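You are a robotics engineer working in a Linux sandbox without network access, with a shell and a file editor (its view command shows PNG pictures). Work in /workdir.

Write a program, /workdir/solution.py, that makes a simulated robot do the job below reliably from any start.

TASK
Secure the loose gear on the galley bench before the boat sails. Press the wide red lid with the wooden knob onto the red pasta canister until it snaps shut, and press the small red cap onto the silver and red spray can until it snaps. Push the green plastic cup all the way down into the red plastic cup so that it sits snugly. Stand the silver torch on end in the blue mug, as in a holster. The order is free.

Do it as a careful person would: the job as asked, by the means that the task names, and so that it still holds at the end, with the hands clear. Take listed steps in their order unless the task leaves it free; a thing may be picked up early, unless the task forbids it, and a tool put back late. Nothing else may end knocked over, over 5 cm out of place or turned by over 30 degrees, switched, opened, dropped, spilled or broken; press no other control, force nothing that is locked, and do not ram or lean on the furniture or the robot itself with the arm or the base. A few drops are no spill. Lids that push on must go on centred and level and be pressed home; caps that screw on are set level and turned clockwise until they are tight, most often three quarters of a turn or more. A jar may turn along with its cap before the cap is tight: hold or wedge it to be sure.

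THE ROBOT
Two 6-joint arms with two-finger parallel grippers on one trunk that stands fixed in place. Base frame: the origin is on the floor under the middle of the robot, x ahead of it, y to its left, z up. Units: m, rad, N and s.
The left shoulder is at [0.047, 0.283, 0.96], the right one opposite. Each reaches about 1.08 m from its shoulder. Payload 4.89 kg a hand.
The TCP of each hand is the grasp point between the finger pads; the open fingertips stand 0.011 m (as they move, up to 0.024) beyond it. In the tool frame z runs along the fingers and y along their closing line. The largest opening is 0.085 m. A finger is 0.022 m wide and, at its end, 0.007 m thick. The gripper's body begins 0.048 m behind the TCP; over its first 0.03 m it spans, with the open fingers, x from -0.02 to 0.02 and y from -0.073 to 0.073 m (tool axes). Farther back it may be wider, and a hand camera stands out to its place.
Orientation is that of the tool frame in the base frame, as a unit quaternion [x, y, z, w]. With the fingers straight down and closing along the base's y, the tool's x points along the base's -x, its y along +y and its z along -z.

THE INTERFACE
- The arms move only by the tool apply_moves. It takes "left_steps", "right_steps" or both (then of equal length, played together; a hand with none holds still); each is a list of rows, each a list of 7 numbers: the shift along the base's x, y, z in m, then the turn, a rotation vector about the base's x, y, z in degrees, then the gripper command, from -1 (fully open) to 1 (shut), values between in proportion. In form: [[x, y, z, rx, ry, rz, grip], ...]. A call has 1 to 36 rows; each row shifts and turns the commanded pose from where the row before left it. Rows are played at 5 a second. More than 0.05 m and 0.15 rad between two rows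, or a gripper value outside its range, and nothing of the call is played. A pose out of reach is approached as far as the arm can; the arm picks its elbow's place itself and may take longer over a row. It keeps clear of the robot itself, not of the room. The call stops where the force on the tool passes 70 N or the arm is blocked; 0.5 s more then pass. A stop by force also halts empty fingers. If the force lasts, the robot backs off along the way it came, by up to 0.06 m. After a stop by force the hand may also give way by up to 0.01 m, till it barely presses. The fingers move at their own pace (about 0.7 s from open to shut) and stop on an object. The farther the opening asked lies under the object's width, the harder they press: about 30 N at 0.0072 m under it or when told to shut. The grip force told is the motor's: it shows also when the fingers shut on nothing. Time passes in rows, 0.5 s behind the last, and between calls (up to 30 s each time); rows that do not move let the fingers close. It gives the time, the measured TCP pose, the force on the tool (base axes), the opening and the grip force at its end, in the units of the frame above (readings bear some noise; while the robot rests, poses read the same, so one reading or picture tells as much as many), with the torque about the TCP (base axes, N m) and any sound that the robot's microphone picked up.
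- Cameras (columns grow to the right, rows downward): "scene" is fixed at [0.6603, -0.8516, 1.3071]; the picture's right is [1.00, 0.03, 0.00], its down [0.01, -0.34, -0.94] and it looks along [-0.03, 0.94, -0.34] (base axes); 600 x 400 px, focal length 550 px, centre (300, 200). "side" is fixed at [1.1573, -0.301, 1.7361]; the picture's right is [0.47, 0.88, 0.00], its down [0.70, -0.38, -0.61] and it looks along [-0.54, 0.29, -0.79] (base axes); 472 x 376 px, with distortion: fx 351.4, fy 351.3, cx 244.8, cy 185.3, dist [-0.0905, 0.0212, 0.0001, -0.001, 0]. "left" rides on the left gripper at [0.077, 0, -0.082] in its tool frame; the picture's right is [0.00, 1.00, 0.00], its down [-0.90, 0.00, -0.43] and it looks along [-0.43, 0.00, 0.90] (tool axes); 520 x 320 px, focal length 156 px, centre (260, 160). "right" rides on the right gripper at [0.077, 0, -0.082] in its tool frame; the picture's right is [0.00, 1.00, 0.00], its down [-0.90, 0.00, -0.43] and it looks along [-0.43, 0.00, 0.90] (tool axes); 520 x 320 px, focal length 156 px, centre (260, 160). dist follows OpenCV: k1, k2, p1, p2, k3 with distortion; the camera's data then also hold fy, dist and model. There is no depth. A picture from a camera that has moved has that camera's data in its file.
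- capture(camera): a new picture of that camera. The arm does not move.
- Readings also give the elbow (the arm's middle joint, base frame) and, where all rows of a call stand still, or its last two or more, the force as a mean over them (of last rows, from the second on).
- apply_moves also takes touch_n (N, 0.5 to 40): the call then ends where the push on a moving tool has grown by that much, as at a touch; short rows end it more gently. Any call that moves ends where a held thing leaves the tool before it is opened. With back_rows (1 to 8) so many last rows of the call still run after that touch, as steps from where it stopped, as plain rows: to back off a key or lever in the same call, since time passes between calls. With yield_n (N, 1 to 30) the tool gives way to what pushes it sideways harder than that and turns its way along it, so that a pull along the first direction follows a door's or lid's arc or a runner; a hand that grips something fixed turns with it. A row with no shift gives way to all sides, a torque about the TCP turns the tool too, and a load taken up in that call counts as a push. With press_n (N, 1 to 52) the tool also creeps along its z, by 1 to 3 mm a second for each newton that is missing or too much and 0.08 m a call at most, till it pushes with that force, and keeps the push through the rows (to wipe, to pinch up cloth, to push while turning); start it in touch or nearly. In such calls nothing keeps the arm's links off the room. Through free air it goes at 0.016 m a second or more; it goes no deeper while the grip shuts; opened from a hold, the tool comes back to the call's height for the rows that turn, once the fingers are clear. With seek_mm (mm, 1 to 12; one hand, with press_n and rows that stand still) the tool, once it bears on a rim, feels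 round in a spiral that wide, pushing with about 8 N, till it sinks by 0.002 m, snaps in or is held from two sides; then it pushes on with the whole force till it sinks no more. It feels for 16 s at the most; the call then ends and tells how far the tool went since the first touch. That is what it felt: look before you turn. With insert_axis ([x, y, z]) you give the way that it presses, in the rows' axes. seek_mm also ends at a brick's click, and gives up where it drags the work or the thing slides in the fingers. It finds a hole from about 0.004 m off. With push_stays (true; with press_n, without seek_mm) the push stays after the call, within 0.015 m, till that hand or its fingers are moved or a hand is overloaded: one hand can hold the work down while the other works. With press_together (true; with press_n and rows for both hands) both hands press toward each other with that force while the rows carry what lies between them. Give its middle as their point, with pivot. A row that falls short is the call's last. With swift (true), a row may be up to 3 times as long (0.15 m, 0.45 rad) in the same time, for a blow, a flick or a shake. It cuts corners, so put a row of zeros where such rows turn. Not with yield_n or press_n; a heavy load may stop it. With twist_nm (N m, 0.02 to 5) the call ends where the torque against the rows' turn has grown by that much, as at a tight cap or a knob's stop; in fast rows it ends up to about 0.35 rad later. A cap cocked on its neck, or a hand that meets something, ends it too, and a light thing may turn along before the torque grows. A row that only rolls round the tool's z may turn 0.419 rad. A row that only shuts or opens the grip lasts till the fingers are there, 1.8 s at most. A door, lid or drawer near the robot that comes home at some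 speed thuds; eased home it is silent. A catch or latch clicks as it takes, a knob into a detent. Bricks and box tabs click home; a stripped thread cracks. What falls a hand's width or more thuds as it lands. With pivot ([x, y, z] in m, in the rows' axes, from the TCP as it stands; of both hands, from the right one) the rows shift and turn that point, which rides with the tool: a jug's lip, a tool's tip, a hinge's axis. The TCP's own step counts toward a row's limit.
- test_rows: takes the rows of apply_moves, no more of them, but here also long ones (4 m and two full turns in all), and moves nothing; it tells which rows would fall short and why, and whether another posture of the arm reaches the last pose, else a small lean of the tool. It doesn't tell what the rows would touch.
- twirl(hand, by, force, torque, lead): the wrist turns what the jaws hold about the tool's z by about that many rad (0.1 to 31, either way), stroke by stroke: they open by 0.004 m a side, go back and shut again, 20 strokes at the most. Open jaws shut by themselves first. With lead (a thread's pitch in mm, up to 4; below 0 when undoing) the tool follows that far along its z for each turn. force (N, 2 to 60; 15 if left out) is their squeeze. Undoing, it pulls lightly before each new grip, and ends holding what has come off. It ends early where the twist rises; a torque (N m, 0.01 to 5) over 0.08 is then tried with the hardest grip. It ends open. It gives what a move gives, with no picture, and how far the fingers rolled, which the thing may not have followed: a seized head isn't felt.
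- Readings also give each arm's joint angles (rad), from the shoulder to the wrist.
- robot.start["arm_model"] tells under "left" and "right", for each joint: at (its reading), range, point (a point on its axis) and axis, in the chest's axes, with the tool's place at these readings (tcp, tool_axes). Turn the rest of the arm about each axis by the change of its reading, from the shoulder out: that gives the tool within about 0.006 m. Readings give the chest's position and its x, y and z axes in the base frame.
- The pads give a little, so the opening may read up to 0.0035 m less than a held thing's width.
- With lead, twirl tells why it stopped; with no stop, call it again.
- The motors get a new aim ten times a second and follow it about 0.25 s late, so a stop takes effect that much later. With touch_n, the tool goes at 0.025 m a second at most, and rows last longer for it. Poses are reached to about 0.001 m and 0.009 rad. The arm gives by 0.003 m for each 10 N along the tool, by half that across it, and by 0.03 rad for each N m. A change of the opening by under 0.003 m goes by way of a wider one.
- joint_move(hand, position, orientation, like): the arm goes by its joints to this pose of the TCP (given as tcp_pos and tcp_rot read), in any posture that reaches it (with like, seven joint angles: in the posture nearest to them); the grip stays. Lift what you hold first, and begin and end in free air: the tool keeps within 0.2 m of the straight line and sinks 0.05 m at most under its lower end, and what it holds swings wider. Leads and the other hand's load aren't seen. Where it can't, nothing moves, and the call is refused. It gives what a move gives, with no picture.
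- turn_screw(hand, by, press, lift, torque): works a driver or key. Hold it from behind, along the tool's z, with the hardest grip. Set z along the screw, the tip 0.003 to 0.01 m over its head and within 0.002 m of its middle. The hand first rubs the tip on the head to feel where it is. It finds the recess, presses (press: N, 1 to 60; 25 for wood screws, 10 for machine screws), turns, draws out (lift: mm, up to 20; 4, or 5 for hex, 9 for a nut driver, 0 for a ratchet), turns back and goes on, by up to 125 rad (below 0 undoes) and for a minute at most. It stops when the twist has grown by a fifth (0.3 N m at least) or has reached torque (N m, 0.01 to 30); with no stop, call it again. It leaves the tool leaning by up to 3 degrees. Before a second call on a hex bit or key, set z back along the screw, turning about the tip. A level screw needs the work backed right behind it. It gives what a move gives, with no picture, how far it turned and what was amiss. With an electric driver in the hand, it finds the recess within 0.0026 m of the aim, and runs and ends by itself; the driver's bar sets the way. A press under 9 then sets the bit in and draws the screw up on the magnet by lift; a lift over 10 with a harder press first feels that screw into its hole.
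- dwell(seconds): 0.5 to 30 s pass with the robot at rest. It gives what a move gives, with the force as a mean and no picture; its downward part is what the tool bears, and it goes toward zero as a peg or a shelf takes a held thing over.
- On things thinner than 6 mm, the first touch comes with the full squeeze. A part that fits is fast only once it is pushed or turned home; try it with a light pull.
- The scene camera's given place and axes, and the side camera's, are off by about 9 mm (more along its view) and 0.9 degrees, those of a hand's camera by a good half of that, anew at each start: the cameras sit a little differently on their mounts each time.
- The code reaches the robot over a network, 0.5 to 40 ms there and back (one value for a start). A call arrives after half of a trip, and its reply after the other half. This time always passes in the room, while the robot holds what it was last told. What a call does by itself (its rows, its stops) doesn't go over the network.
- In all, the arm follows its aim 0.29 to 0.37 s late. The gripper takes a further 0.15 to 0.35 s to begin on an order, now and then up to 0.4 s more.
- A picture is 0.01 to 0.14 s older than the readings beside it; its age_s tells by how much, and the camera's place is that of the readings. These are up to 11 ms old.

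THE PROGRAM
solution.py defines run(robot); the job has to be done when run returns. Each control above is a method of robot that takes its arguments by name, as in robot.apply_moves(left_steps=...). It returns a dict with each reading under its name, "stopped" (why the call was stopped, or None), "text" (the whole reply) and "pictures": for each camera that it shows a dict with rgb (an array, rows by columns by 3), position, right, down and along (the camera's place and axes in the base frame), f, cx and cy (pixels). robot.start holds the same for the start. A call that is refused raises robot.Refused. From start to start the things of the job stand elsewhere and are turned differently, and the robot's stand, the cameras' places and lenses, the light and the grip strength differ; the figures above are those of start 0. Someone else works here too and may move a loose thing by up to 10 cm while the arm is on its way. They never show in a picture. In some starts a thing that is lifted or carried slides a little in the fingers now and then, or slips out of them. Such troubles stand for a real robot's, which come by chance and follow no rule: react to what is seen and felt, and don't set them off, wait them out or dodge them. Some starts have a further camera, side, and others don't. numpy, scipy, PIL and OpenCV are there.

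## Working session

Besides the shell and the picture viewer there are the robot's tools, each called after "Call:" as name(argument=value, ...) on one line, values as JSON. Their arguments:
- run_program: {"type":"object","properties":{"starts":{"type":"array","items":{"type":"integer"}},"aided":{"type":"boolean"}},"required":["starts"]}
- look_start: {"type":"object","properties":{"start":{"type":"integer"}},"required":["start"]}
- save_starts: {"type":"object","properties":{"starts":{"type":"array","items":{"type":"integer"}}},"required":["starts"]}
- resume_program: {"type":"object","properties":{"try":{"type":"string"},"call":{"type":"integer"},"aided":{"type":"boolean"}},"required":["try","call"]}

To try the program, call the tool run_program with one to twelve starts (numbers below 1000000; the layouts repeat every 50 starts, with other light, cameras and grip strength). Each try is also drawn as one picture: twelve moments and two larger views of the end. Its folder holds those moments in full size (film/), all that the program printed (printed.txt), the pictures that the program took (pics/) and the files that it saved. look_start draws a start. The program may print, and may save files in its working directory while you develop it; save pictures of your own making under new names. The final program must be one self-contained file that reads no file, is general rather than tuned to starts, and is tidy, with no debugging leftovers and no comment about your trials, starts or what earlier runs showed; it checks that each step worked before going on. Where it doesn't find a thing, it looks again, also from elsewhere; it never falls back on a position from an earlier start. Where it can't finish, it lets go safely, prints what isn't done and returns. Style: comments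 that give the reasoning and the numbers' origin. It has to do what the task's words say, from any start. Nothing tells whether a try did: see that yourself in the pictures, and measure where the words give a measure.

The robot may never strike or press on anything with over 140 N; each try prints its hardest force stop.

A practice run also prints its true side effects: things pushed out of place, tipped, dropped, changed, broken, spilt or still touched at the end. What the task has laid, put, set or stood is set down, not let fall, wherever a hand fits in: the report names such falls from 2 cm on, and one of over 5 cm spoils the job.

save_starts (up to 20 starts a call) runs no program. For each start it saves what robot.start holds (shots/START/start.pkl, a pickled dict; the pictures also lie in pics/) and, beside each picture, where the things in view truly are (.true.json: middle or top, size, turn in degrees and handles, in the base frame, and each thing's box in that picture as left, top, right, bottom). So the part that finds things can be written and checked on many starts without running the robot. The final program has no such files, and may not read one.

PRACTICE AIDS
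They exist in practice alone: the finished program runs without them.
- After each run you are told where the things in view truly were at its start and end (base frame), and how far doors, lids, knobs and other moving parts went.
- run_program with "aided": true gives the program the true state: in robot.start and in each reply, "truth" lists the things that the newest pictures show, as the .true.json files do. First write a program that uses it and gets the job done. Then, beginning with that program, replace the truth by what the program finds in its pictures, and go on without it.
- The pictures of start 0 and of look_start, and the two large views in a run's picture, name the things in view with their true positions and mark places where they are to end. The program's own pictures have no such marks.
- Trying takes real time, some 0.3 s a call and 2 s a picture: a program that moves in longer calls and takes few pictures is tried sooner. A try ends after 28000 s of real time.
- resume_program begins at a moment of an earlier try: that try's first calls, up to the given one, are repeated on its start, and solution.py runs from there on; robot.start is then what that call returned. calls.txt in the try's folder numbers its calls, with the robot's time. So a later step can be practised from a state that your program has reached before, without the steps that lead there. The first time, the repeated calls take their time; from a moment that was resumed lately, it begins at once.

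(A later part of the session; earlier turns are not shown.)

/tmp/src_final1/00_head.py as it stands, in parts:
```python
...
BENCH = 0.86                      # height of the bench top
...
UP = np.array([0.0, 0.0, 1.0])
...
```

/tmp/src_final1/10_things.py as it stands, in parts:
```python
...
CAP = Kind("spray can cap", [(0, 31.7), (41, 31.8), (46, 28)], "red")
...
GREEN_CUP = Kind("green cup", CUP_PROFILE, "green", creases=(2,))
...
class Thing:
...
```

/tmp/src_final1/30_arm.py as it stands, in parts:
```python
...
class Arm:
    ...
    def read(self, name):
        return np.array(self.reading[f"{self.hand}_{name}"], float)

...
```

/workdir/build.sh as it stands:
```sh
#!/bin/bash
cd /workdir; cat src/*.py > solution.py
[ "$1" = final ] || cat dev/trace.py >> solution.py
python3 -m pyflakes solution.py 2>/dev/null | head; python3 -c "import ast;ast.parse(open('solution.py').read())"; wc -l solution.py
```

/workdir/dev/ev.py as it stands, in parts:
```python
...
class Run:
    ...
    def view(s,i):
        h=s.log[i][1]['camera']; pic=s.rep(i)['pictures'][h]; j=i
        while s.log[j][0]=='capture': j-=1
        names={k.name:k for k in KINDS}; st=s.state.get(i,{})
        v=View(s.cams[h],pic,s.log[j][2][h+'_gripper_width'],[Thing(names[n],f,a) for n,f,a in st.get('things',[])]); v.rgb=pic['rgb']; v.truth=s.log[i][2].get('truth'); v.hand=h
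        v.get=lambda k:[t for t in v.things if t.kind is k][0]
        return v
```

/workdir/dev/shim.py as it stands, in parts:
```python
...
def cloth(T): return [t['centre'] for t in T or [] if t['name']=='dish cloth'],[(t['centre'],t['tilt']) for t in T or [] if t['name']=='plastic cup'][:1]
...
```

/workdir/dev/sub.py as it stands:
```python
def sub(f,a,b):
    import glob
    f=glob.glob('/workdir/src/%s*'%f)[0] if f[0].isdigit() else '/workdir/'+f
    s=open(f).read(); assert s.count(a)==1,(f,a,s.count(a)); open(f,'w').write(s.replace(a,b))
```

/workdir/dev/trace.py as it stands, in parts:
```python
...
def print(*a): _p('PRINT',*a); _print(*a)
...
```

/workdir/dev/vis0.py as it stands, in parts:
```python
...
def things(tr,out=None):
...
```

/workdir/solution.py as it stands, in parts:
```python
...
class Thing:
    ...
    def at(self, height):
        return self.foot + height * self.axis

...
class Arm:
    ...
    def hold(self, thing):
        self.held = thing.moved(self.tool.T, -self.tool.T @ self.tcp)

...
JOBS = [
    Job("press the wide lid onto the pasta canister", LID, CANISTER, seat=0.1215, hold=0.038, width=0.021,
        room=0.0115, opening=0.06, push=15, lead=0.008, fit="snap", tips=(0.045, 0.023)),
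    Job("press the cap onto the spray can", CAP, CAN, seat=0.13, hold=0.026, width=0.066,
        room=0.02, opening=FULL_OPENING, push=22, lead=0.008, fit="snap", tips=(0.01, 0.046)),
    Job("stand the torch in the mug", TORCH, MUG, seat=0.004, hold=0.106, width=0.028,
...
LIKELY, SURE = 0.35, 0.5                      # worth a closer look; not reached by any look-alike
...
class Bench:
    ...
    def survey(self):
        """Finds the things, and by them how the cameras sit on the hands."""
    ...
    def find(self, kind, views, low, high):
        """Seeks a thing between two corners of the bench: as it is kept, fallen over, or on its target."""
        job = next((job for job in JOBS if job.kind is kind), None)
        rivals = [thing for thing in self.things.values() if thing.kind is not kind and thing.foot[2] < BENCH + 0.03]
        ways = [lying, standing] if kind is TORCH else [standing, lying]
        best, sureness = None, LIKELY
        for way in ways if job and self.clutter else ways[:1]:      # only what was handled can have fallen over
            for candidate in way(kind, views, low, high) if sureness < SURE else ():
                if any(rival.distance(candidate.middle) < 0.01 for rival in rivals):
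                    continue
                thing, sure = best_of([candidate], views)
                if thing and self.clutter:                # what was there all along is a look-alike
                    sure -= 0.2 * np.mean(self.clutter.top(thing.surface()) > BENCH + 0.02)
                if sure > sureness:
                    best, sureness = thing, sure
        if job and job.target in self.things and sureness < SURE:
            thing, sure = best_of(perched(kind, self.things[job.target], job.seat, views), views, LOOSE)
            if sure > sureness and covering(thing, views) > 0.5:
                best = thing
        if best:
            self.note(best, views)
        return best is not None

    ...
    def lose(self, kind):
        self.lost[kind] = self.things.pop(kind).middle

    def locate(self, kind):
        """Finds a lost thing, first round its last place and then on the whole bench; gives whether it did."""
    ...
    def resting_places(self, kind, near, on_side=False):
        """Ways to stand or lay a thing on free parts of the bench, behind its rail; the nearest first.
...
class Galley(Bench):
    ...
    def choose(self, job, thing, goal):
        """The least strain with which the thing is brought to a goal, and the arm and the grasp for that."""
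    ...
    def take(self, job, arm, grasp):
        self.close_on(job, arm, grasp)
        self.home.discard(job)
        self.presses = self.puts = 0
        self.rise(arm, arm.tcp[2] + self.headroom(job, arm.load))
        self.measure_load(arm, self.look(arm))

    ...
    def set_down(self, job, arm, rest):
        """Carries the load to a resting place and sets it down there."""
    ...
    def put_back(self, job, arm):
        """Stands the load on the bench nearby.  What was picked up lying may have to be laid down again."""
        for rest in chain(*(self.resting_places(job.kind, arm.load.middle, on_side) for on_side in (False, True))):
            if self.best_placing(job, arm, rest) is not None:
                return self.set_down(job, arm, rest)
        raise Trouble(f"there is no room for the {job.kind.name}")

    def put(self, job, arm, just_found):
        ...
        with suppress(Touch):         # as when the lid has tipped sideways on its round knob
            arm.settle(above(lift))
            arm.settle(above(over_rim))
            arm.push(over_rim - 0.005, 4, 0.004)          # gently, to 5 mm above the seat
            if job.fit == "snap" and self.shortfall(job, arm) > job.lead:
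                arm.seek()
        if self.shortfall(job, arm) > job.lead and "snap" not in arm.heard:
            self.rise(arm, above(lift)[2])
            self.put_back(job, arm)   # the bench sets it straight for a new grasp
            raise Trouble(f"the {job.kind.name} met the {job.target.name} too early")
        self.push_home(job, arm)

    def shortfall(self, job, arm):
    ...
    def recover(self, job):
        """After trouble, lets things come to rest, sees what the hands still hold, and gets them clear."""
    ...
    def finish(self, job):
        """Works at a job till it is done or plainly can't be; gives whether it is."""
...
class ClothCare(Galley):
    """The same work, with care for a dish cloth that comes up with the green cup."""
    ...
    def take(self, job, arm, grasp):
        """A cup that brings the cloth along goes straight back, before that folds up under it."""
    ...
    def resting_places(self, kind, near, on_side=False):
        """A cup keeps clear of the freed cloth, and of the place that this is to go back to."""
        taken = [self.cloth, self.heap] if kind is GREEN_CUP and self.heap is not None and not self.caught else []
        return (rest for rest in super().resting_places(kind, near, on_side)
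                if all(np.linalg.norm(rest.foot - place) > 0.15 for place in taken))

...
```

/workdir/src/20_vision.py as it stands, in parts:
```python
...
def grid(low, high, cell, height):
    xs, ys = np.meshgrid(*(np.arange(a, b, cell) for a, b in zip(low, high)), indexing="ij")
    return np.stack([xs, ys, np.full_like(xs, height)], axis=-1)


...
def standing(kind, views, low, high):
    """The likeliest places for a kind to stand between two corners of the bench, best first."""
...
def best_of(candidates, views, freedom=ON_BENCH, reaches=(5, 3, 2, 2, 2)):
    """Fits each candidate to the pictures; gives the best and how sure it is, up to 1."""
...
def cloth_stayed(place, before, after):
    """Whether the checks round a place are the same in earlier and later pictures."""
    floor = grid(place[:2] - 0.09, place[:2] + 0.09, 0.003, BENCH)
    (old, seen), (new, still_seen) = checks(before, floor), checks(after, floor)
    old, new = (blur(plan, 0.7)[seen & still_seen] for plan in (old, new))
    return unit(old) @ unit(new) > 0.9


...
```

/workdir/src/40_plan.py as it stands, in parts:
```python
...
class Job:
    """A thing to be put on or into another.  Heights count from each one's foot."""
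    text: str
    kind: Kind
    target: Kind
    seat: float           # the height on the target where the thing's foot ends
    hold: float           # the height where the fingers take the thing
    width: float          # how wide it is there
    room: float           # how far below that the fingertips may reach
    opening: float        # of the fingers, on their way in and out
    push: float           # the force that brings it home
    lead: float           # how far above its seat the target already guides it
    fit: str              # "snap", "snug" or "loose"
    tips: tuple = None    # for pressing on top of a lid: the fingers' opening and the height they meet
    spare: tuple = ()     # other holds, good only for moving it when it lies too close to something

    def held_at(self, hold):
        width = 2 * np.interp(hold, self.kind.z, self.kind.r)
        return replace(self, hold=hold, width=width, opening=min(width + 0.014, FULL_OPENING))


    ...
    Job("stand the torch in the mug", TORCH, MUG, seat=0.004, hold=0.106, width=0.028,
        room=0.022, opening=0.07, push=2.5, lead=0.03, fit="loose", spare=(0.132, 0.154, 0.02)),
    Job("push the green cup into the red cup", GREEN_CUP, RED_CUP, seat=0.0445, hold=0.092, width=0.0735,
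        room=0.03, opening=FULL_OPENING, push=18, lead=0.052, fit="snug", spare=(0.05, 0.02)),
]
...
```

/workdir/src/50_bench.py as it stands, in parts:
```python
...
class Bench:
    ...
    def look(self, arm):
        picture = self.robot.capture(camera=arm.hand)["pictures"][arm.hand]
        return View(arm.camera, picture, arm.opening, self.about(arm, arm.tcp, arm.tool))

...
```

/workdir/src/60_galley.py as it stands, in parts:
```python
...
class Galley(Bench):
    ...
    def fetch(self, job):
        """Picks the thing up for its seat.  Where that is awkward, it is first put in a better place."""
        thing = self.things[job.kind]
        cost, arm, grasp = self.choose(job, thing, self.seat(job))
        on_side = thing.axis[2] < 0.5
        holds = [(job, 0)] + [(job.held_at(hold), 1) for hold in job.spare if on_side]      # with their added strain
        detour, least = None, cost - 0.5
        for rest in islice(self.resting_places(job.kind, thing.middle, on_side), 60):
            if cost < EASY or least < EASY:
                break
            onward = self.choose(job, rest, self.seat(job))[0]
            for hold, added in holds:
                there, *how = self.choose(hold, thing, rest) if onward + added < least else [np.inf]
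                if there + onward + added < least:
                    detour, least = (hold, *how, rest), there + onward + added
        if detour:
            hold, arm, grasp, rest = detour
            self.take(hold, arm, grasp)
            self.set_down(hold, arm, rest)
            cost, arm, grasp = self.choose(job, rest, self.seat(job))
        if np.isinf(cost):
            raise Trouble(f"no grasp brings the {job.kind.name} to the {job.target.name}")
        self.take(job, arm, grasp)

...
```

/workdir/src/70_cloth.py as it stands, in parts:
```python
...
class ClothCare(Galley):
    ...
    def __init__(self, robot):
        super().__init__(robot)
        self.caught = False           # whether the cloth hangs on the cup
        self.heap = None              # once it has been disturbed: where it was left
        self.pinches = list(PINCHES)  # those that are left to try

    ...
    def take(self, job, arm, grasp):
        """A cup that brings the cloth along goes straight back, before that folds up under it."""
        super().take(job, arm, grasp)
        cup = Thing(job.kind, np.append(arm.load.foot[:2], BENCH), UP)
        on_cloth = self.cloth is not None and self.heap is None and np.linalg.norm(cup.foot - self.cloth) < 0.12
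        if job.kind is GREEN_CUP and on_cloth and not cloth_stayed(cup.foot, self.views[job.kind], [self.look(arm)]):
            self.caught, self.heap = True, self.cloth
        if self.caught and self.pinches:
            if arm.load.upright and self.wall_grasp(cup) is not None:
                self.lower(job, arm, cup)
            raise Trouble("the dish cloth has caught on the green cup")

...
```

```bash
cd /workdir; ./sum.py; grep -h "TAKE\|load\|PRINT\|letgo\|confirm" runs/080_start348/trace.txt runs/080_start353/trace.txt | cut -c1-190
```

```text
080_start348 <22:forced torch 0.02 0.35> | 22:torch/R SETDOWN <40:forced torch 0.154 3.22> | 40:torch/R SETDOWN <52:T torch can't be set down there> SETDOWN | 63:torch/L T[6.5 -0.9 -1.4] <92:True> <92:forced green cup 0.092 0.37> | 92:cup/L SETDOWN <111:forced green cup 0.02 0.01> | 111:cup/R SETDOWN | 130:cup/L SETDOWN | 149:cup/L T[-2.8 1.6 0.5] <177:True> | 391.7s cpu 34
080_start353 <22:forced torch 0.02 0.00> | 22:torch/L SETDOWN <41:forced torch 0.154 0.02> | 41:torch/R SETDOWN | 60:torch/R T[-4.4 -5.8 -1.9] <85:True> <85:forced green cup 0.092 0.34> | 85:cup/L SETDOWN <106:forced green cup 0.02 0.01> | 106:cup/L <119:T dish cloth has caught on green cup> thud <121:T left hand lost its hold> <150:forced green cup 0.02 0.00> | 150:cup/L <154:T green cup needs another grasp> | 154:cup/L <161:green cup is not where it was.> | 189:cup/L <195:green cup needs another grasp.> | 198:cup/L <202:green cup is not where it was.> WALL <237:touch> WALL <246:touch> WALL <255:touch> WALL <261:green cup is not where it was.> | 289:cup/L <293:green cup is not where it was.> WALL <328:touch> WALL <337:touch> <343:False> | 824.8s cpu 75
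 22  55.5 PRINT forced torch 0.02 0.35
 22  55.5 TAKE torch right [572.4 -12.7 886.7] [ 54.8 -15. ]
 25  74.6 confirm torch at [606.  37. 879.] err [ 0.4  1.8 -3. ] tilt 93.4/0 n 146 sup 0.82
 27  77.8 confirm torch at [606.  37. 879.] err [ 0.5  2.  -3. ] tilt 93.4/0 n 133 sup 0.85
 29  81.2 confirm torch at [607.  37. 879.] err [ 0.5  2.  -3. ] tilt 93.4/0 n 79 sup 0.85
 33  86.9 load torch at [ 607.   34. 1028.] err [-0.3  1.6 -0.8] tilt 91.2/0 held [20.2  1.1  9.2] seen [0. 0. 0.] 0.94 [] w 0.0435
 35  94.4 load torch at [699.  32. 937.] err [ 1.3 -1.  -0.9] tilt 93.6/3 held [20.2  1.1  9.2] seen [ 1.  -0.5 -0.5] 0.93 [] w 0.0435
 37  96.6 load torch at [701.  29. 904.] err [ 0.7 -1.6 -1.5] tilt 93.3/2 held [20.2  1.1  9.2] seen [0.5 0.3 0.6] 0.42 [0.42 0.43] w 0.0435
 38 100.7 letgo [699.2  90.3 890.9] [-89.7 -16.7] foot-goal [ 0.2 -0.5  4. ] f 36.3
 40 103.5 PRINT forced torch 0.154 3.22
 40 103.5 TAKE torch right [700.  -30.6 888.1] [ 90.  -37.5]
 44 116.7 confirm torch at [702.  35. 879.] err [ 2.6  3.5 -3. ] tilt 93.4/0 n 95 sup 0.65
 46 120.0 confirm torch at [702.  35. 879.] err [ 2.7  3.6 -3. ] tilt 93.4/0 n 79 sup 0.68
 48 123.2 confirm torch at [701.  35. 879.] err [ 2.4  3.7 -3. ] tilt 93.4/0 n 59 sup 0.69
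 52 128.5 load torch at [702.  24. 859.] err [  1.6  -5.4 -46.5] tilt 55.0/0 held [-156.7   -0.1    5.7] seen [0. 0. 0.] 0.50 [0.23 0.50] w 0.0303
 52 128.5 PRINT T the torch can't be set down there
 58 144.9 load torch at [703.  31. 938.] err [  0.  -18.4 -34.8] tilt 98.0/33 held [-154.5    1.6   -1.2] seen [-0. -0. -0.] 0.49 [0.38 0.49] w 0.0303
 60 147.2 load torch at [697.  26. 902.] err [  0.1 -18.8 -36.2] tilt 91.0/29 held [-157.7    2.3    2. ] seen [-0.  0. -0.] 0.37 [0.37 0.38] w 0.0303
 61 151.2 letgo [697.6 101.1 896.2] [-90.2  -3.5] foot-goal [-0.7 -3.4  0.7] f 36.8
 63 154.3 TAKE torch left [700.   57.5 888.6] [ 90.  -22.5]
 67 168.0 confirm torch at [700.  41. 879.] err [ 1.8  2.8 -3. ] tilt 93.4/0 n 143 sup 0.76
 69 171.4 confirm torch at [700.  41. 879.] err [ 1.8  3.  -3. ] tilt 93.4/0 n 143 sup 0.74
 71 174.6 confirm torch at [700.  41. 879.] err [ 1.7  3.3 -3. ] tilt 93.4/0 n 123 sup 0.76
 75 179.5 load torch at [699.  42. 939.] err [-0.1  3.4 -2.7] tilt 93.2/0 held [101.   -0.   46.9] seen [ 0.2 -0.8  0.1] 0.64 [0.64 0.65] w 0.0296
 78 189.1 load torch at [ 563.    7. 1091.] err [ 5.6 -1.9  2.9] tilt 2.1/93 held [101.1   0.2  47. ] seen [-0. -0. -0.] 0.63 [0.63 0.65] w 0.0296
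 78 189.1 confirm blue mug at [ 550. -169.  899.] err [-0.5 -2.1 35. ] tilt 0.0/None n 82 sup 0.96
 80 192.3 load torch at [ 550. -170. 1081.] err [ 5.6 -1.7  2.9] tilt 0.4/95 held [101.1   0.2  47. ] seen [-0.2 -0.  -0.2] 0.62 [0.62 0.62] w 0.0296
 80 192.3 confirm blue mug at [ 550. -169.  899.] err [-0.5 -2.1 35. ] tilt 0.0/None n 13 sup 0.90
 86 206.0 letgo [ 537.  -161.7  977.4] [-30.1  72.6] foot-goal [0.4 0.5 2.9] f 37.3
 92 215.4 PRINT True
 92 215.4 PRINT forced green cup 0.092 0.37
 92 215.4 TAKE green cup left [806.7 180.4 952. ] [330.   37.5]
 95 226.9 confirm green cup at [806. 180. 910.] err [ 0.  -0.1 -1. ] tilt 0.0/0 n 161 sup 0.90
 97 230.2 confirm green cup at [806. 180. 910.] err [ 0.1 -0.1 -1. ] tilt 0.0/0 n 164 sup 0.87
 99 232.9 confirm green cup at [806. 180. 910.] err [ 0.  -0.2 -1. ] tilt 0.0/0 n 138 sup 0.80
103 237.7 load green cup at [807. 180. 935.] err [ 1.1  0.3 -1.1] tilt 0.1/1 held [57.1 -0.  73.7] seen [-0.5 -0.8 -1.7] 0.93 [] w 0.0721
106 243.7 load green cup at [745. 111. 950.] err [1.7 0.4 0.8] tilt 84.0/83 held [53.4 -3.3 72.4] seen [0. 0. 0.] 0.99 [] w 0.0718
108 245.9 load green cup at [738. 111. 917.] err [1.  0.3 0.8] tilt 85.2/85 held [53.4 -3.3 72.4] seen [-0.1  0.   0.3] 0.98 [] w 0.0718
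109 250.3 letgo [757.3 147.3 895.7] [ 59.7 -49.5] foot-goal [-0.2  1.3  0.9] f 36.4
111 253.6 PRINT forced green cup 0.02 0.01
111 253.6 TAKE green cup right [725.   84.1 890. ] [60.  0.]
115 269.2 confirm green cup at [740. 112. 892.] err [-0.5  0.7 -0.6] tilt 85.4/85 n 129 sup 1.00
117 272.4 confirm green cup at [740. 112. 892.] err [-0.5  0.7 -0.6] tilt 85.4/85 n 129 sup 0.97
119 276.7 confirm green cup at [739. 112. 892.] err [-0.7  0.6 -0.6] tilt 85.4/85 n 73 sup 0.94
123 282.0 load green cup at [741. 112. 971.] err [-0.1 -0.7  0.5] tilt 85.4/86 held [21.1  0.   0.6] seen [ 0.3  0.3 -1.4] 0.53 [0.53 0.58] w 0.061
125 286.0 load green cup at [739.  70. 953.] err [-0.  -0.   0.3] tilt 85.5/86 held [21.1  0.   0.6] seen [ 0.7  0.5 -0.8] 0.54 [0.54 0.59] w 0.061
127 288.2 load green cup at [741.  69. 918.] err [ 0.2  0.  -0. ] tilt 85.1/85 held [21.1  0.   0.6] seen [ 0.5  0.6 -0.8] 0.54 [0.54 0.58] w 0.061
128 292.7 letgo [710.9  69.4 889.6] [0.2 0.3] foot-goal [-0.4 -0.7  0.5] f 33.9
130 295.8 TAKE green cup left [710.1  70.  890. ] [0. 0.]
134 312.1 confirm green cup at [741.  76. 892.] err [ 1.5 -0.4 -0.6] tilt 85.4/84 n 128 sup 1.00
136 315.4 confirm green cup at [742.  75. 892.] err [ 1.6 -0.6 -0.6] tilt 85.4/84 n 127 sup 1.00
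138 319.5 confirm green cup at [741.  75. 892.] err [ 1.5 -0.7 -0.6] tilt 85.4/84 n 59 sup 0.97
142 324.8 load green cup at [742.  76. 973.] err [ 0.8 -0.5 -0.8] tilt 85.4/85 held [19.6  0.   3.1] seen [ 1.2 -0.5 -1.9] 0.56 [0.56 0.57] w 0.0625
144 328.8 load green cup at [740. 108. 952.] err [ 0.7  1.2 -1. ] tilt 85.2/84 held [19.6  0.   3.1] seen [ 1.3 -1.  -1.7] 0.56 [0.56 0.56] w 0.0625
146 330.9 load green cup at [739. 112. 917.] err [ 0.4  1.5 -0.3] tilt 85.2/84 held [19.6  0.   3.1] seen [ 1.1 -1.3 -1.4] 0.55 [0.55 0.56] w 0.0625
147 335.4 letgo [724.5  84.2 891.4] [59.8  0.1] foot-goal [-0.4  0.4 -0.2] f 36.9
149 338.4 TAKE green cup left [760.9 146.3 895.7] [ 60. -45.]
152 343.4 confirm green cup at [740. 110. 892.] err [ 1.2  0.3 -0.6] tilt 85.4/85 n 157 sup 0.88
154 346.8 confirm green cup at [740. 110. 892.] err [ 1.3  0.1 -0.6] tilt 85.4/85 n 153 sup 0.90
156 350.8 confirm green cup at [740. 110. 892.] err [ 1.4  0.1 -0.6] tilt 85.4/85 n 143 sup 0.90
160 356.8 load green cup at [743. 117. 891.] err [ 0.5 -0.9 -1.7] tilt 87.8/85 held [38.   1.5 81.1] seen [-0.  0. -0.] 0.76 [0.00 0.76] w 0.0682
163 366.2 load green cup at [ 787.  -45. 1037.] err [-0.2  0.9 -0.3] tilt 1.3/2 held [38.   1.5 81.1] seen [-0.7 -0.2 -0. ] 0.98 [] w 0.0674
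163 366.2 confirm red cup at [786. -46. 910.] err [ 0.4  0.4 -0. ] tilt 0.0/0 n 141 sup 0.75
171 382.9 letgo [769.2 -24.5 986. ] [-49.9  43.8] foot-goal [ 2.7  0.2 -3.3] f 31.9
177 391.7 PRINT True
 22  56.5 PRINT forced torch 0.02 0.00
 22  56.5 TAKE torch left [714.1 139.8 884.6] [350.2   0. ]
 26  82.8 confirm torch at [652. 152. 879.] err [-3.3  2.  -3. ] tilt 93.4/0 n 138 sup 0.63
 28  86.1 confirm torch at [652. 152. 879.] err [-3.4  2.2 -3. ] tilt 93.4/0 n 121 sup 0.65
 30  89.5 confirm torch at [651. 152. 879.] err [-3.5  2.1 -3. ] tilt 93.4/0 n 96 sup 0.70
 34  95.1 load torch at [ 654.  152. 1026.] err [-2.2 -0.  -0.4] tilt 91.1/2 held [-22.1   0.3   1.4] seen [ 0.  0. -0.] 1.00 [] w 0.0441
 36 102.1 load torch at [697.  68. 935.] err [-1.2  0.1  1. ] tilt 97.2/9 held [-24.3  -0.3   0.3] seen [ 0.  0. -0.] 0.91 [] w 0.0437
 38 104.2 load torch at [699.  71. 904.] err [-1.6  1.   0.5] tilt 93.4/5 held [-24.3  -0.3   0.3] seen [-0.  -0.   0.3] 0.57 [0.57 0.58] w 0.0437
 39 107.5 letgo [671.6  19.3 894.4] [-119.7   -1.3] foot-goal [0.7 0.2 9.6] f 29.2
 41 110.4 PRINT forced torch 0.154 0.02
 41 110.4 TAKE torch right [734.6 129.9 887.4] [60.   7.5]
 45 128.6 confirm torch at [700.  69. 879.] err [-0.7 -1.1 -3. ] tilt 93.4/0 n 104 sup 0.72
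 47 131.9 confirm torch at [700.  68. 879.] err [-0.6 -1.5 -3. ] tilt 93.4/0 n 98 sup 0.70
 49 135.3 confirm torch at [700.  69. 879.] err [-0.6 -1.4 -3. ] tilt 93.4/0 n 88 sup 0.73
 53 139.8 load torch at [704.  72. 903.] err [ 1.6  2.8 -3.5] tilt 95.0/0 held [147.1  -0.1 -17.6] seen [-0. -0.  0.] 0.49 [0.49 0.56] w 0.0296
 55 143.8 load torch at [699.  -7. 937.] err [-2.3  5.5 -7.1] tilt 93.1/1 held [144.8  -0.  -13. ] seen [ 0.  0. -0.] 0.45 [0.45 0.52] w 0.0296
 57 146.1 load torch at [699.  -9. 898.] err [ -2.7   6.2 -12.1] tilt 89.7/1 held [145.4  -2.3  -3.4] seen [-0.  0.  0.] 0.46 [0.46 0.42] w 0.0296
 58 151.1 letgo [668.7  43.5 889.7] [-240.4    8.6] foot-goal [  0.5   0.9 -12.6] f 29.2
 60 154.0 TAKE torch right [683.7  18.2 887.2] [120. -45.]
 63 159.5 confirm torch at [701. -12. 879.] err [-1.3  2.6 -3. ] tilt 93.4/0 n 145 sup 0.67
 65 162.9 confirm torch at [700. -13. 879.] err [-2.1  2.4 -3. ] tilt 93.4/0 n 127 sup 0.71
 67 166.2 confirm torch at [700. -13. 879.] err [-1.9  2.5 -3. ] tilt 93.4/0 n 120 sup 0.71
 70 169.7 load torch at [699. -13. 939.] err [-2.7  2.8 -3.1] tilt 93.2/0 held [79.4 -0.  83.2] seen [-0.7 -0.3  2. ] 0.61 [0.61 0.66] w 0.0298
 72 176.3 load torch at [ 726. -288. 1091.] err [-0.8 -2.   2.9] tilt 3.6/93 held [79.1 -0.9 84.5] seen [ 0. -0. -0.] 0.96 [] w 0.0298
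 72 176.3 confirm blue mug at [ 666. -191.  899.] err [-0.8 -2.  35. ] tilt 0.0/None n 173 sup 0.64
 74 178.9 load torch at [ 664. -191. 1080.] err [-2.1 -3.5  2.2] tilt 3.2/90 held [78.6 -0.2 86.1] seen [ 0. -0. -0.] 0.98 [] w 0.0298
 74 178.9 confirm blue mug at [ 665. -190.  899.] err [-1.9 -0.6 35. ] tilt 0.0/None n 53 sup 0.89
 79 191.1 letgo [ 664.7 -188.6  984. ] [70.4 42.2] foot-goal [-0.3  0.5  3.4] f 29.9
 85 199.6 PRINT True
 85 199.6 PRINT forced green cup 0.092 0.34
 85 199.6 TAKE green cup left [872.2 219.4 952. ] [10.  37.5]
 89 217.2 confirm green cup at [872. 219. 910.] err [-1.3 -0.5 -1. ] tilt 0.0/0 n 160 sup 0.93
 91 220.4 confirm green cup at [872. 219. 910.] err [-1.4 -0.3 -1. ] tilt 0.0/0 n 162 sup 0.84
 93 223.2 confirm green cup at [871. 219. 910.] err [-1.5 -0.3 -1. ] tilt 0.0/0 n 140 sup 0.76
 97 228.1 load green cup at [872. 219. 935.] err [-1.2 -0.4 -0.7] tilt 0.0/0 held [56.1  0.  73.4] seen [-0.3  0.  -1.9] 0.99 [] w 0.0732
101 237.4 load green cup at [818. 149. 949.] err [-1.9 -1.   1.3] tilt 84.0/84 held [52.  -0.6 72.5] seen [ 0. -0.  0.] 1.00 [] w 0.0732
103 239.6 load green cup at [819. 149. 918.] err [-1.6 -0.8  0.7] tilt 85.1/85 held [52.  -0.6 72.5] seen [ 0.4  0.1 -0. ] 1.00 [] w 0.0732
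104 243.9 letgo [785.8 129.9 897.5] [-150.3  -49.3] foot-goal [-0.4 -0.5  1.2] f 29.5
106 247.0 PRINT forced green cup 0.02 0.01
106 247.0 TAKE green cup left [845.9 165.  890. ] [30.  0.]
110 258.6 confirm green cup at [819. 153. 892.] err [-1.4  0.4 -0.6] tilt 85.4/86 n 151 sup 0.94
112 261.8 confirm green cup at [818. 153. 892.] err [-1.5  0.3 -0.6] tilt 85.4/86 n 154 sup 0.88
114 266.1 confirm green cup at [818. 153. 892.] err [-1.8  0.3 -0.6] tilt 85.4/86 n 128 sup 0.79
118 271.3 load green cup at [818. 153. 972.] err [-0.8 -0.7 -0.3] tilt 85.5/86 held [-19.7  -0.    1.4] seen [ 0.3  0.5 -1.6] 0.94 [] w 0.0624
119 271.3 PRINT T the dish cloth has caught on the green cup
121 275.1 PRINT T the left hand lost its hold
150 343.1 PRINT forced green cup 0.02 0.00
150 343.1 TAKE green cup left [829.5 187.2 890. ] [-4.9  0. ]
154 362.1 confirm green cup at [837. 186. 914.] err [-13.9   1.3   2.9] tilt 96.8/179 n 129 sup 0.49
154 362.1 PRINT T the green cup needs another grasp
154 362.1 TAKE green cup left [878.7 183.3 908.9] [-4.1  7.5]
157 366.4 confirm green cup at [828. 188. 927.] err [-22.7   2.6  16.5] tilt 113.6/179 n 131 sup 0.51
159 369.7 confirm green cup at [828. 185. 927.] err [-23.3   0.4  15.6] tilt 96.8/179 n 125 sup 0.49
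161 373.3 PRINT Beginning again: the green cup is not where it was.
189 440.9 TAKE green cup left [832.9 196.9 890. ] [-35.2   0. ]
193 461.8 confirm green cup at [847. 188. 903.] err [-4.4  2.6 -7.6] tilt 94.9/179 n 131 sup 0.45
195 464.6 confirm green cup at [854. 180. 908.] err [ 3.4 -4.7 -2.6] tilt 103.0/179 n 132 sup 0.64
195 464.6 PRINT Beginning again: the green cup needs another grasp.
198 469.2 TAKE green cup left [832.6 199.8 915.2] [138.2   0. ]
202 481.6 PRINT Beginning again: the green cup is not where it was.
234 573.4 confirm green cup at [842. 181. 910.] err [-9.2 -4.2 -1.1] tilt 3.8/179 n 126 sup 0.51
236 576.6 confirm green cup at [842. 180. 911.] err [-8.7 -4.5 -0.3] tilt 6.4/179 n 132 sup 0.51
237 578.3 PRINT Beginning again: the left arm was stopped: stopped in row 2 (left hand): the force on the tool changed by as much as was asked; the commanded pose now lies on the row's line,
243 586.6 confirm green cup at [846. 179. 906.] err [-4.2 -6.1 -5.4] tilt 12.4/179 n 149 sup 0.52
245 590.1 confirm green cup at [845. 176. 911.] err [-5.4 -8.7 -0.4] tilt 11.4/179 n 134 sup 0.52
246 591.7 PRINT Beginning again: the left arm was stopped: stopped in row 2 (left hand): the force on the tool changed by as much as was asked; the commanded pose now lies on the row's line,
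252 599.9 confirm green cup at [848. 176. 907.] err [-1.8 -9.1 -3.7] tilt 12.9/179 n 153 sup 0.55
254 603.3 confirm green cup at [848. 174. 913.] err [ -2.2 -11.3   1.6] tilt 10.6/179 n 139 sup 0.51
255 605.1 PRINT Beginning again: the left arm was stopped: stopped in row 2 (left hand): the force on the tool changed by as much as was asked; the commanded pose now lies on the row's line,
261 616.6 PRINT Beginning again: the green cup is not where it was.
289 683.9 TAKE green cup left [899.8 170.  895.7] [-16.9  15. ]
293 709.6 PRINT Beginning again: the green cup is not where it was.
325 797.8 confirm green cup at [838. 190. 918.] err [-13.    5.5   7.2] tilt 2.6/179 n 115 sup 0.53
327 800.7 confirm green cup at [838. 191. 916.] err [-12.9   5.6   5.1] tilt 3.4/179 n 122 sup 0.44
328 802.6 PRINT Beginning again: the left arm was stopped: stopped in row 3 (left hand): the force on the tool changed by as much as was asked; the commanded pose now lies on the row's line,
334 811.4 confirm green cup at [839. 187. 916.] err [-12.3  -0.5   4.7] tilt 7.9/179 n 132 sup 0.56
336 814.6 confirm green cup at [839. 187. 915.] err [-11.9  -0.5   4. ] tilt 8.3/179 n 126 sup 0.58
337 816.6 PRINT Beginning again: the left arm was stopped: stopped in row 3 (left hand): the force on the tool changed by as much as was asked; the commanded pose now lies on the row's line,
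343 824.8 PRINT False
```

```bash
cd /workdir; sed -n '/^def edges/,/^def checks/p' src/20_vision.py | sed -n '55,200p'; grep -n "find\|PRINT" runs/080_start353/trace.txt | sed -n '5,22p' | cut -c1-150
```

```text
        for k, (thing, change) in enumerate(zip(things, changes)):
            rotation = turn(change[3:])
            things[k] = thing.moved(rotation, thing.middle + change[:3] - rotation @ thing.middle)
        for camera, change in zip(cameras, changes[len(things):]):
            camera.error += change
    good = sure * (np.abs(miss - slope @ step) < slack)
    return [(thing, good[owner == k].sum() / max(np.sum(owner == k), 30)) for k, thing in enumerate(things)]


# ---------------------------------------------------------------- searching

def likeness(kind, feet, axes, views, slack, masked=True):
    """For each placement, how well the pictures show the kind there, up to 1.

    An edge runs along the outline and, where the thing is painted, its colour lies inside
    and not outside.  slack is how many pixels the outline may be off.
    """
    gap = 0.003 * slack ** 1.5
    total, count = np.zeros((2, len(feet)))
    for view in views:
        near = np.nonzero(view.sees(feet + kind.height / 2 * axes))[0]
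        clear = view.clear(view.others(kind) if masked else ())
        which, heights, _, pixels, out = view.trace(kind, feet[near], axes[near], gap, clear)
        doubled = np.c_[out[:, 0] ** 2 - out[:, 1] ** 2, 2 * out[:, 0] * out[:, 1]]
        edge = dot(pick(blur(view.grain, slack / 2), pixels), doubled)
        colour = blur(view.colours[kind.colour], slack / 2)
        contrast = pick(colour, pixels - slack * out) * (1 - pick(colour, pixels + (slack + 1) * out))
        total += np.bincount(near[which], np.where(heights < kind.painted, contrast * (1 + edge) / 2, edge), len(feet))
        count += np.bincount(near[which], minlength=len(feet))
    return total / (count + 0.1 / gap)      # 0.1 m of outline in doubt: a glimpse can't be sure


def grid(low, high, cell, height):
    xs, ys = np.meshgrid(*(np.arange(a, b, cell) for a, b in zip(low, high)), indexing="ij")
    return np.stack([xs, ys, np.full_like(xs, height)], axis=-1)


def peaks(places, scores, count, apart):
    """The indices of the best scores whose places lie that far apart."""
    best, scores = [], scores.copy()
    while len(best) < count and scores.max(initial=0) > 0:
        best.append(scores.argmax())
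        scores[np.linalg.norm(places - places[best[-1]], axis=1) < apart] = 0
    return best


def standing(kind, views, low, high):
    """The likeliest places for a kind to stand between two corners of the bench, best first."""
    places = grid(low, high, 0.016, BENCH).reshape(-1, 3)
    around = np.array(list(product((-1, 0, 1), (-1, 0, 1), [0])))
    for slack, count, apart, step in ((4, 40, 0.02, 0.008), (3, 20, 0.02, 0.004), (2, 4, 0.04, 0)):
        scores = likeness(kind, places, np.tile(UP, (len(places), 1)), views, slack)
        feet = places[peaks(places, scores, count, apart)]
        places = (feet[:, None] + step * around).reshape(-1, 3)
    return [Thing(kind, foot, UP) for foot in feet]


def lying(kind, views, low, high):
    """The likeliest ways for a kind to lie between two corners of the bench.

    A lying thing is low, so the pictures agree on it in a plan at the height of its axis.
    There it is a patch of its colour that ends on all sides, unlike the rack or the cloth.
    """
    cell, margin = 0.004, 0.12
    points = grid(np.subtract(low, margin), np.add(high, margin), cell, BENCH + 0.9 * kind.radius)
    total, weight = np.zeros((2, *points.shape[:2]))
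    for view in views:
        pixels, rays = view.project(points), points - view.eye
        seen = pick(view.clear(view.others(kind)), pixels) * view.sees(points) / dot(rays, rays)
        total, weight = total + seen * pick(view.colours[kind.colour], pixels), weight + seen
    plan, known = total / np.maximum(weight, 1e-6), (weight > 0).astype(float)

    def mean(window):
        sums, counts = (cv2.filter2D(image, -1, window.astype(float)) for image in (plan, known))
        return sums / np.maximum(counts, 0.7 * window.sum())

    offsets = grid([-margin] * 2, [margin + cell / 2] * 2, cell, 0)
    yaws, scores = np.radians(np.arange(0, 180, 7.5)), []
    for yaw in yaws:
        along, across = offsets @ level(yaw), offsets @ level(yaw + np.pi / 2)
        beyond, beside = np.abs(along) - kind.height / 2, np.abs(across) - kind.r.mean()
        rim = np.abs(np.maximum(beyond, beside) - 0.02) < 0.01
        sides = [(beside > beyond) & (across > 0), (beside > beyond) & (across < 0), beyond > beside]
        scores.append(mean((beyond < 0) & (beside < 0)) - np.max([mean(rim & side) for side in sides], axis=0))
    inner = np.all((points[..., :2] >= low) & (points[..., :2] <= high), axis=-1)
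    places, yaws, scores = points[inner], yaws[np.argmax(scores, axis=0)][inner], np.max(scores, axis=0)[inner]
    # Shadows blur the patch, so the outline has the last word on its place and on which end is which.
    steps, found = np.arange(-2, 3), []
    for i in peaks(places, scores, 4, 0.06):
        shifts = [0.008 * a * level(yaws[i]) + 0.004 * b * level(yaws[i] + np.pi / 2) for a, b in product(steps, steps)]
        found += likeliest([laid(kind, places[i] + shift, yaws[i] + 0.1 * swing + flip)
                            for shift, swing, flip in product(shifts, steps, (0, np.pi))], views)[:2]
    return found


def likeliest(poses, views):
    """Of many poses of one thing, a few unlike ones that the pictures show best."""
    kind, feet, axes = poses[0].kind, np.array([p.foot for p in poses]), np.array([p.axis for p in poses])
    scores = likeness(kind, feet, axes, views, 3, masked=False)
    return [poses[i] for i in peaks(np.c_[feet, feet + kind.height * axes], scores, 4, 0.012)]


def perched(kind, target, seat, views):
    """The likeliest ways for a kind to sit on its target: home, skewed on the rim, or leaning inside."""
    skews = [(0, 0), (0.008, 0), (0.02, 0), (0, 0.1), (0.008, 0.2), (0.008, -0.2), (0.014, -0.45)]
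    poses = [Thing(kind, target.at(height) + away * way, unit(UP + slope * way))
             for height, way, (away, slope) in product(np.arange(seat, target.kind.height + 0.004, 0.007),
                                                       level(np.arange(12) * np.pi / 6), skews)]
    return poses[:1] + likeliest(poses, views)


def covering(thing, views):
    """How much of a painted thing's top shows its colour.  It tells a lid from the bare rim below it."""
    kind = thing.kind
    ring = thing.at(min(kind.height, kind.painted)) + 0.6 * kind.radius * level(np.arange(12) * np.pi / 6)
    shares = [pick(view.colours[kind.colour], pixels)[pick(view.clear(), pixels) > 0]
              for view in views for pixels in [view.project(ring)]]
    return np.concatenate(shares + [[0.0]]).mean() if kind.painted else 1.0


def best_of(candidates, views, freedom=ON_BENCH, reaches=(5, 3, 2, 2, 2)):
    """Fits each candidate to the pictures; gives the best and how sure it is, up to 1."""
    best, sureness = None, 0.0
    for candidate in candidates:
        (thing, support), = fit([candidate], views, freedom, reaches=reaches)
        look = likeness(thing.kind, thing.foot[None], thing.axis[None], views, 2, masked=False)[0]
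        if support * look > sureness ** 2:
            best, sureness = thing, np.sqrt(support * look)
    return best, sureness


def refit(thing, rivals, views, freedom=ON_BENCH):
    """Fits a thing where it is thought to be, unless it fits ill there and clearly better in a rival pose."""
    (seen, support), = fit([thing], views, freedom)
    if support > 0.9:
        return seen, support
    seen, sure = best_of([thing], views, freedom)
    other, surer = best_of(likeliest(rivals, views), views, freedom)
    return (other, surer) if surer > sure + 0.08 else (seen or thing, sure)


def checks(views, floor):
5: 22  56.5   find red cup at [813. -27. 910.] err [-0.3  0.3  0. ] tilt 0.0/0 [0. 0. 1.] 0.73
6: 22  56.5   find spray can cap at [708. 380. 883.] [0. 0. 1.] 0.86
7: 22  56.5   find spray can at [608. 397. 940.] err [-1.8 -0.3 -0.5] tilt 0.0/0 [0. 0. 1.] 0.65
8: 22  56.5   find spray can at [858. 555. 940.] err [248.1 157.7  -0.5] tilt 0.0/0 [0. 0. 1.] 0.33
9: 22  56.5   find spray can at [869. 667. 940.] err [258.9 270.2  -0.5] tilt 0.0/0 [0. 0. 1.] 0.35
10: 22  56.5   find torch at [652. 151. 879.] err [-2.8  0.5 -3. ] tilt 93.4/0 [-1.   0.2 -0.1] 0.70
11: 22  56.5   find torch at [652. 151. 879.] err [-2.8  0.6 -3. ] tilt 93.4/0 [-1.   0.2 -0.1] 0.70
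12: 22  56.5   find torch at [ 995. -548.  879.] err [ 340.1 -698.    -3. ] tilt 93.4/0 [ 1.   0.1 -0.1] 0.39
13: 22  56.5   find torch at [1000. -547.  879.] err [ 344.9 -697.5   -3. ] tilt 93.4/0 [ 1.   0.1 -0.1] 0.40
14: 22  56.5   find torch at [ 848. -444.  879.] err [ 192.7 -594.2   -3. ] tilt 93.4/0 [-0.1  1.  -0.1] 0.34
15: 22  56.5   find torch at [ 848. -449.  879.] err [ 193.3 -598.8   -3. ] tilt 93.4/0 [-0.  -1.  -0.1] 0.36
18: 22  56.5 PRINT forced torch 0.02 0.00
29: 41 110.4 PRINT forced torch 0.154 0.02
55: 85 199.6 PRINT True
56: 85 199.6 PRINT forced green cup 0.092 0.34
67:106 247.0 PRINT forced green cup 0.02 0.01
73:119 271.3 PRINT T the dish cloth has caught on the green cup
75:121 275.1 PRINT T the left hand lost its hold
```

```bash
cd /workdir; cat > /tmp/e3.py <<'E'
exec(open('/workdir/dev/sub.py').read())
sub('20','''def standing(kind, views, low, high):
    """The likeliest places for a kind to stand between two corners of the bench, best first."""
    places = grid(low, high, 0.016, BENCH).reshape(-1, 3)
''','''def standing(kind, views, low, high, axis=UP):
    """The likeliest places for a kind to stand between two corners of the bench, best first."""
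    places = grid(low, high, 0.016, BENCH + kind.height * (axis[2] < 0)).reshape(-1, 3)
''')
sub('20','np.tile(UP, (len(places), 1))','np.tile(axis, (len(places), 1))')
sub('20','''    return [Thing(kind, foot, UP) for foot in feet]
''','''    return [Thing(kind, foot, axis) for foot in feet]


def upended(kind, views, low, high):
    return standing(kind, views, low, high, -UP)
''')
sub('40','spare=(0.132, 0.154, 0.02)','spare=(0.02, 0.132, 0.154)')
sub('40','spare=(0.05, 0.02)','spare=(0.02, 0.05)')
sub('40','# other holds, good only for moving it when it lies too close to something','# other holds, the best first, good only for moving it out of a tight place')
sub('60','''        holds = [(job, 0)] + [(job.held_at(hold), 1) for hold in job.spare if on_side]      # with their added strain
''','''        holds = [job] + [job.held_at(hold) for hold in job.spare if on_side]
''')
sub('60','for hold, added in holds:','for added, hold in enumerate(holds):          # each next hold counts as more strain')
sub('70','''        on_cloth = self.cloth is not None and self.heap is None and np.linalg.norm(cup.foot - self.cloth) < 0.12
        if job.kind is GREEN_CUP and on_cloth and not cloth_stayed(cup.foot, self.views[job.kind], [self.look(arm)]):
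            self.caught, self.heap = True, self.cloth
''','''        if job.kind is GREEN_CUP and not self.lifted:
            self.lifted = True
            on_cloth = self.cloth is not None and np.linalg.norm(cup.foot - self.cloth) < 0.12
            if on_cloth and not cloth_stayed(cup.foot, self.views[job.kind], [self.look(arm)]):
                self.caught, self.heap = True, self.cloth
''')
sub('70','''        self.caught = False           # whether the cloth hangs on the cup
''','''        self.lifted = False           # whether the cup has been up, which shows if the cloth comes along
        self.caught = False           # whether the cloth hangs on the cup
''')
E
python3 /tmp/e3.py
cat > /tmp/t6.py <<'E'
exec(open('/workdir/dev/ev.py').read())
def sc(kind,V,lo,hi):
    return ['%s %.2f'%(w.__name__[:3],max([best_of([c],V)[1] for c in w(kind,V,lo,hi)[:3]]+[0])) for w in (standing,upended,lying)]
R=Run('080_start353'); caps=[i for i,l in enumerate(R.log) if l[0]=='capture']
for a,b in ((122,130),(130,150),(162,170),(203,212),(262,270)):
    V=[R.view(i) for i in caps if a<=i<=b]; V=V if len(V)>5 else V[:3]
    print('inverted cup',a,len(V),sc(GREEN_CUP,V,np.array([.7,.03]),np.array([1.0,.33])))
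for d in sorted(glob.glob('runs/079*'))+sorted(glob.glob('runs/075*'))[:4]:
    R=Run(d.split('/')[1]); caps=[i for i,l in enumerate(R.log) if l[0]=='capture']
    V=[R.view(i) for i in caps[:10]]; th=R.view(caps[10]).things
    for v in V: v.things=th
    for k in (CAP,GREEN_CUP):
        p=[t for t in th if t.kind is k][0].middle
        near=sorted(V,key=lambda v:np.linalg.norm(v.eye-p))[:3]
        print(d[5:],k.name,sc(k,V,p[:2]-.06,p[:2]+.06),sc(k,near,p[:2]-.06,p[:2]+.06))
E
time timeout 200 python3 -u /tmp/t6.py
```

```text
inverted cup 122 2 ['sta 0.34', 'upe 0.74', 'lyi 0.24']
inverted cup 130 10 ['sta 0.38', 'upe 0.86', 'lyi 0.42']
inverted cup 162 3 ['sta 0.38', 'upe 0.76', 'lyi 0.39']
inverted cup 203 3 ['sta 0.37', 'upe 0.75', 'lyi 0.34']
inverted cup 262 3 ['sta 0.35', 'upe 0.73', 'lyi 0.29']
079_start309 spray can cap ['sta 0.87', 'upe 0.84', 'lyi 0.47'] ['sta 0.83', 'upe 0.80', 'lyi 0.43']
079_start309 green cup ['sta 0.73', 'upe 0.40', 'lyi 0.30'] ['sta 0.71', 'upe 0.32', 'lyi 0.25']
079_start312 spray can cap ['sta 0.85', 'upe 0.83', 'lyi 0.43'] ['sta 0.78', 'upe 0.71', 'lyi 0.39']
079_start312 green cup ['sta 0.76', 'upe 0.44', 'lyi 0.41'] ['sta 0.75', 'upe 0.43', 'lyi 0.47']
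079_start322 spray can cap ['sta 0.81', 'upe 0.79', 'lyi 0.47'] ['sta 0.77', 'upe 0.74', 'lyi 0.44']
079_start322 green cup ['sta 0.72', 'upe 0.41', 'lyi 0.30'] ['sta 0.74', 'upe 0.39', 'lyi 0.31']
079_start337 spray can cap ['sta 0.82', 'upe 0.78', 'lyi 0.42'] ['sta 0.77', 'upe 0.72', 'lyi 0.40']
079_start337 green cup ['sta 0.76', 'upe 0.39', 'lyi 0.28'] ['sta 0.75', 'upe 0.37', 'lyi 0.29']
079_start344 spray can cap ['sta 0.84', 'upe 0.81', 'lyi 0.44'] ['sta 0.80', 'upe 0.77', 'lyi 0.37']
079_start344 green cup ['sta 0.76', 'upe 0.40', 'lyi 0.42'] ['sta 0.76', 'upe 0.43', 'lyi 0.46']
079_start345 spray can cap ['sta 0.82', 'upe 0.79', 'lyi 0.45'] ['sta 0.78', 'upe 0.74', 'lyi 0.40']
079_start345 green cup ['sta 0.78', 'upe 0.41', 'lyi 0.39'] ['sta 0.78', 'upe 0.48', 'lyi 0.48']
075_start253 spray can cap ['sta 0.86', 'upe 0.80', 'lyi 0.42'] ['sta 0.83', 'upe 0.79', 'lyi 0.43']
075_start253 green cup ['sta 0.76', 'upe 0.40', 'lyi 0.37'] ['sta 0.76', 'upe 0.39', 'lyi 0.38']
075_start257 spray can cap ['sta 0.82', 'upe 0.79', 'lyi 0.47'] ['sta 0.78', 'upe 0.73', 'lyi 0.41']
075_start257 green cup ['sta 0.77', 'upe 0.39', 'lyi 0.37'] ['sta 0.78', 'upe 0.44', 'lyi 0.51']
075_start259 spray can cap ['sta 0.87', 'upe 0.83', 'lyi 0.45'] ['sta 0.84', 'upe 0.80', 'lyi 0.40']
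075_start259 green cup ['sta 0.72', 'upe 0.41', 'lyi 0.28'] ['sta 0.69', 'upe 0.35', 'lyi 0.18']
075_start268 spray can cap ['sta 0.84', 'upe 0.80', 'lyi 0.41'] ['sta 0.80', 'upe 0.74', 'lyi 0.45']
075_start268 green cup ['sta 0.75', 'upe 0.38', 'lyi 0.31'] ['sta 0.74', 'upe 0.37', 'lyi 0.27']
real	1m1.137s
user	1m0.051s
sys	0m0.359s
```

```bash
cd /workdir; cat > /tmp/e4.py <<'E'
exec(open('/workdir/dev/sub.py').read())
sub('50','''else [standing, lying]
''','''else [standing, lying, upended]
''')
sub('50','''way(kind, views, low, high) if sureness < SURE else ():''','''way(kind, views, low, high):''')
sub('60','''            self.put_back(job, arm)   # the bench sets it straight for a new grasp
''','''            self.put_back(job, arm)   # the bench sets it straight for a new grasp
            if job.kind is CAP:       # its two ends look much alike, so it may be upside down
                self.lose(CAP)
''')
E
python3 /tmp/e4.py; ./build.sh; cat >> solution.py <<'E'
def _run(robot):
    g=ClothCare(robot); g.survey()
    def move(job,hold,rests):
        for k in range(2):
            try:
                if k: g.recover(job)
                g.locate(job.kind); th=g.things[job.kind]
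                c,arm,gr,rest=min(((*g.choose(hold,th,r),r) for r in rests),key=lambda o:o[0]); print('forced',job.kind.name,hold.hold,'%.2f'%c)
                g.take(hold,arm,gr); g.set_down(hold,arm,rest); return
            except Trouble as e: print('T',e)
    j=JOBS[1] if g.cloth[0]>.87 else JOBS[3]
    near=np.array([.68,.25,BENCH])
    move(j,j,[r for r in islice(g.resting_places(j.kind,near,True),50) if not r.upright])
    move(j,j if j.kind is CAP else j.held_at(.03),[Thing(j.kind,r.at(j.kind.height),-UP) for r in islice(g.resting_places(j.kind,near),6)])
    g.lose(j.kind); LIMIT[0]=190
    print(g.finish(j))
E
```

```text
1878 solution.py
```

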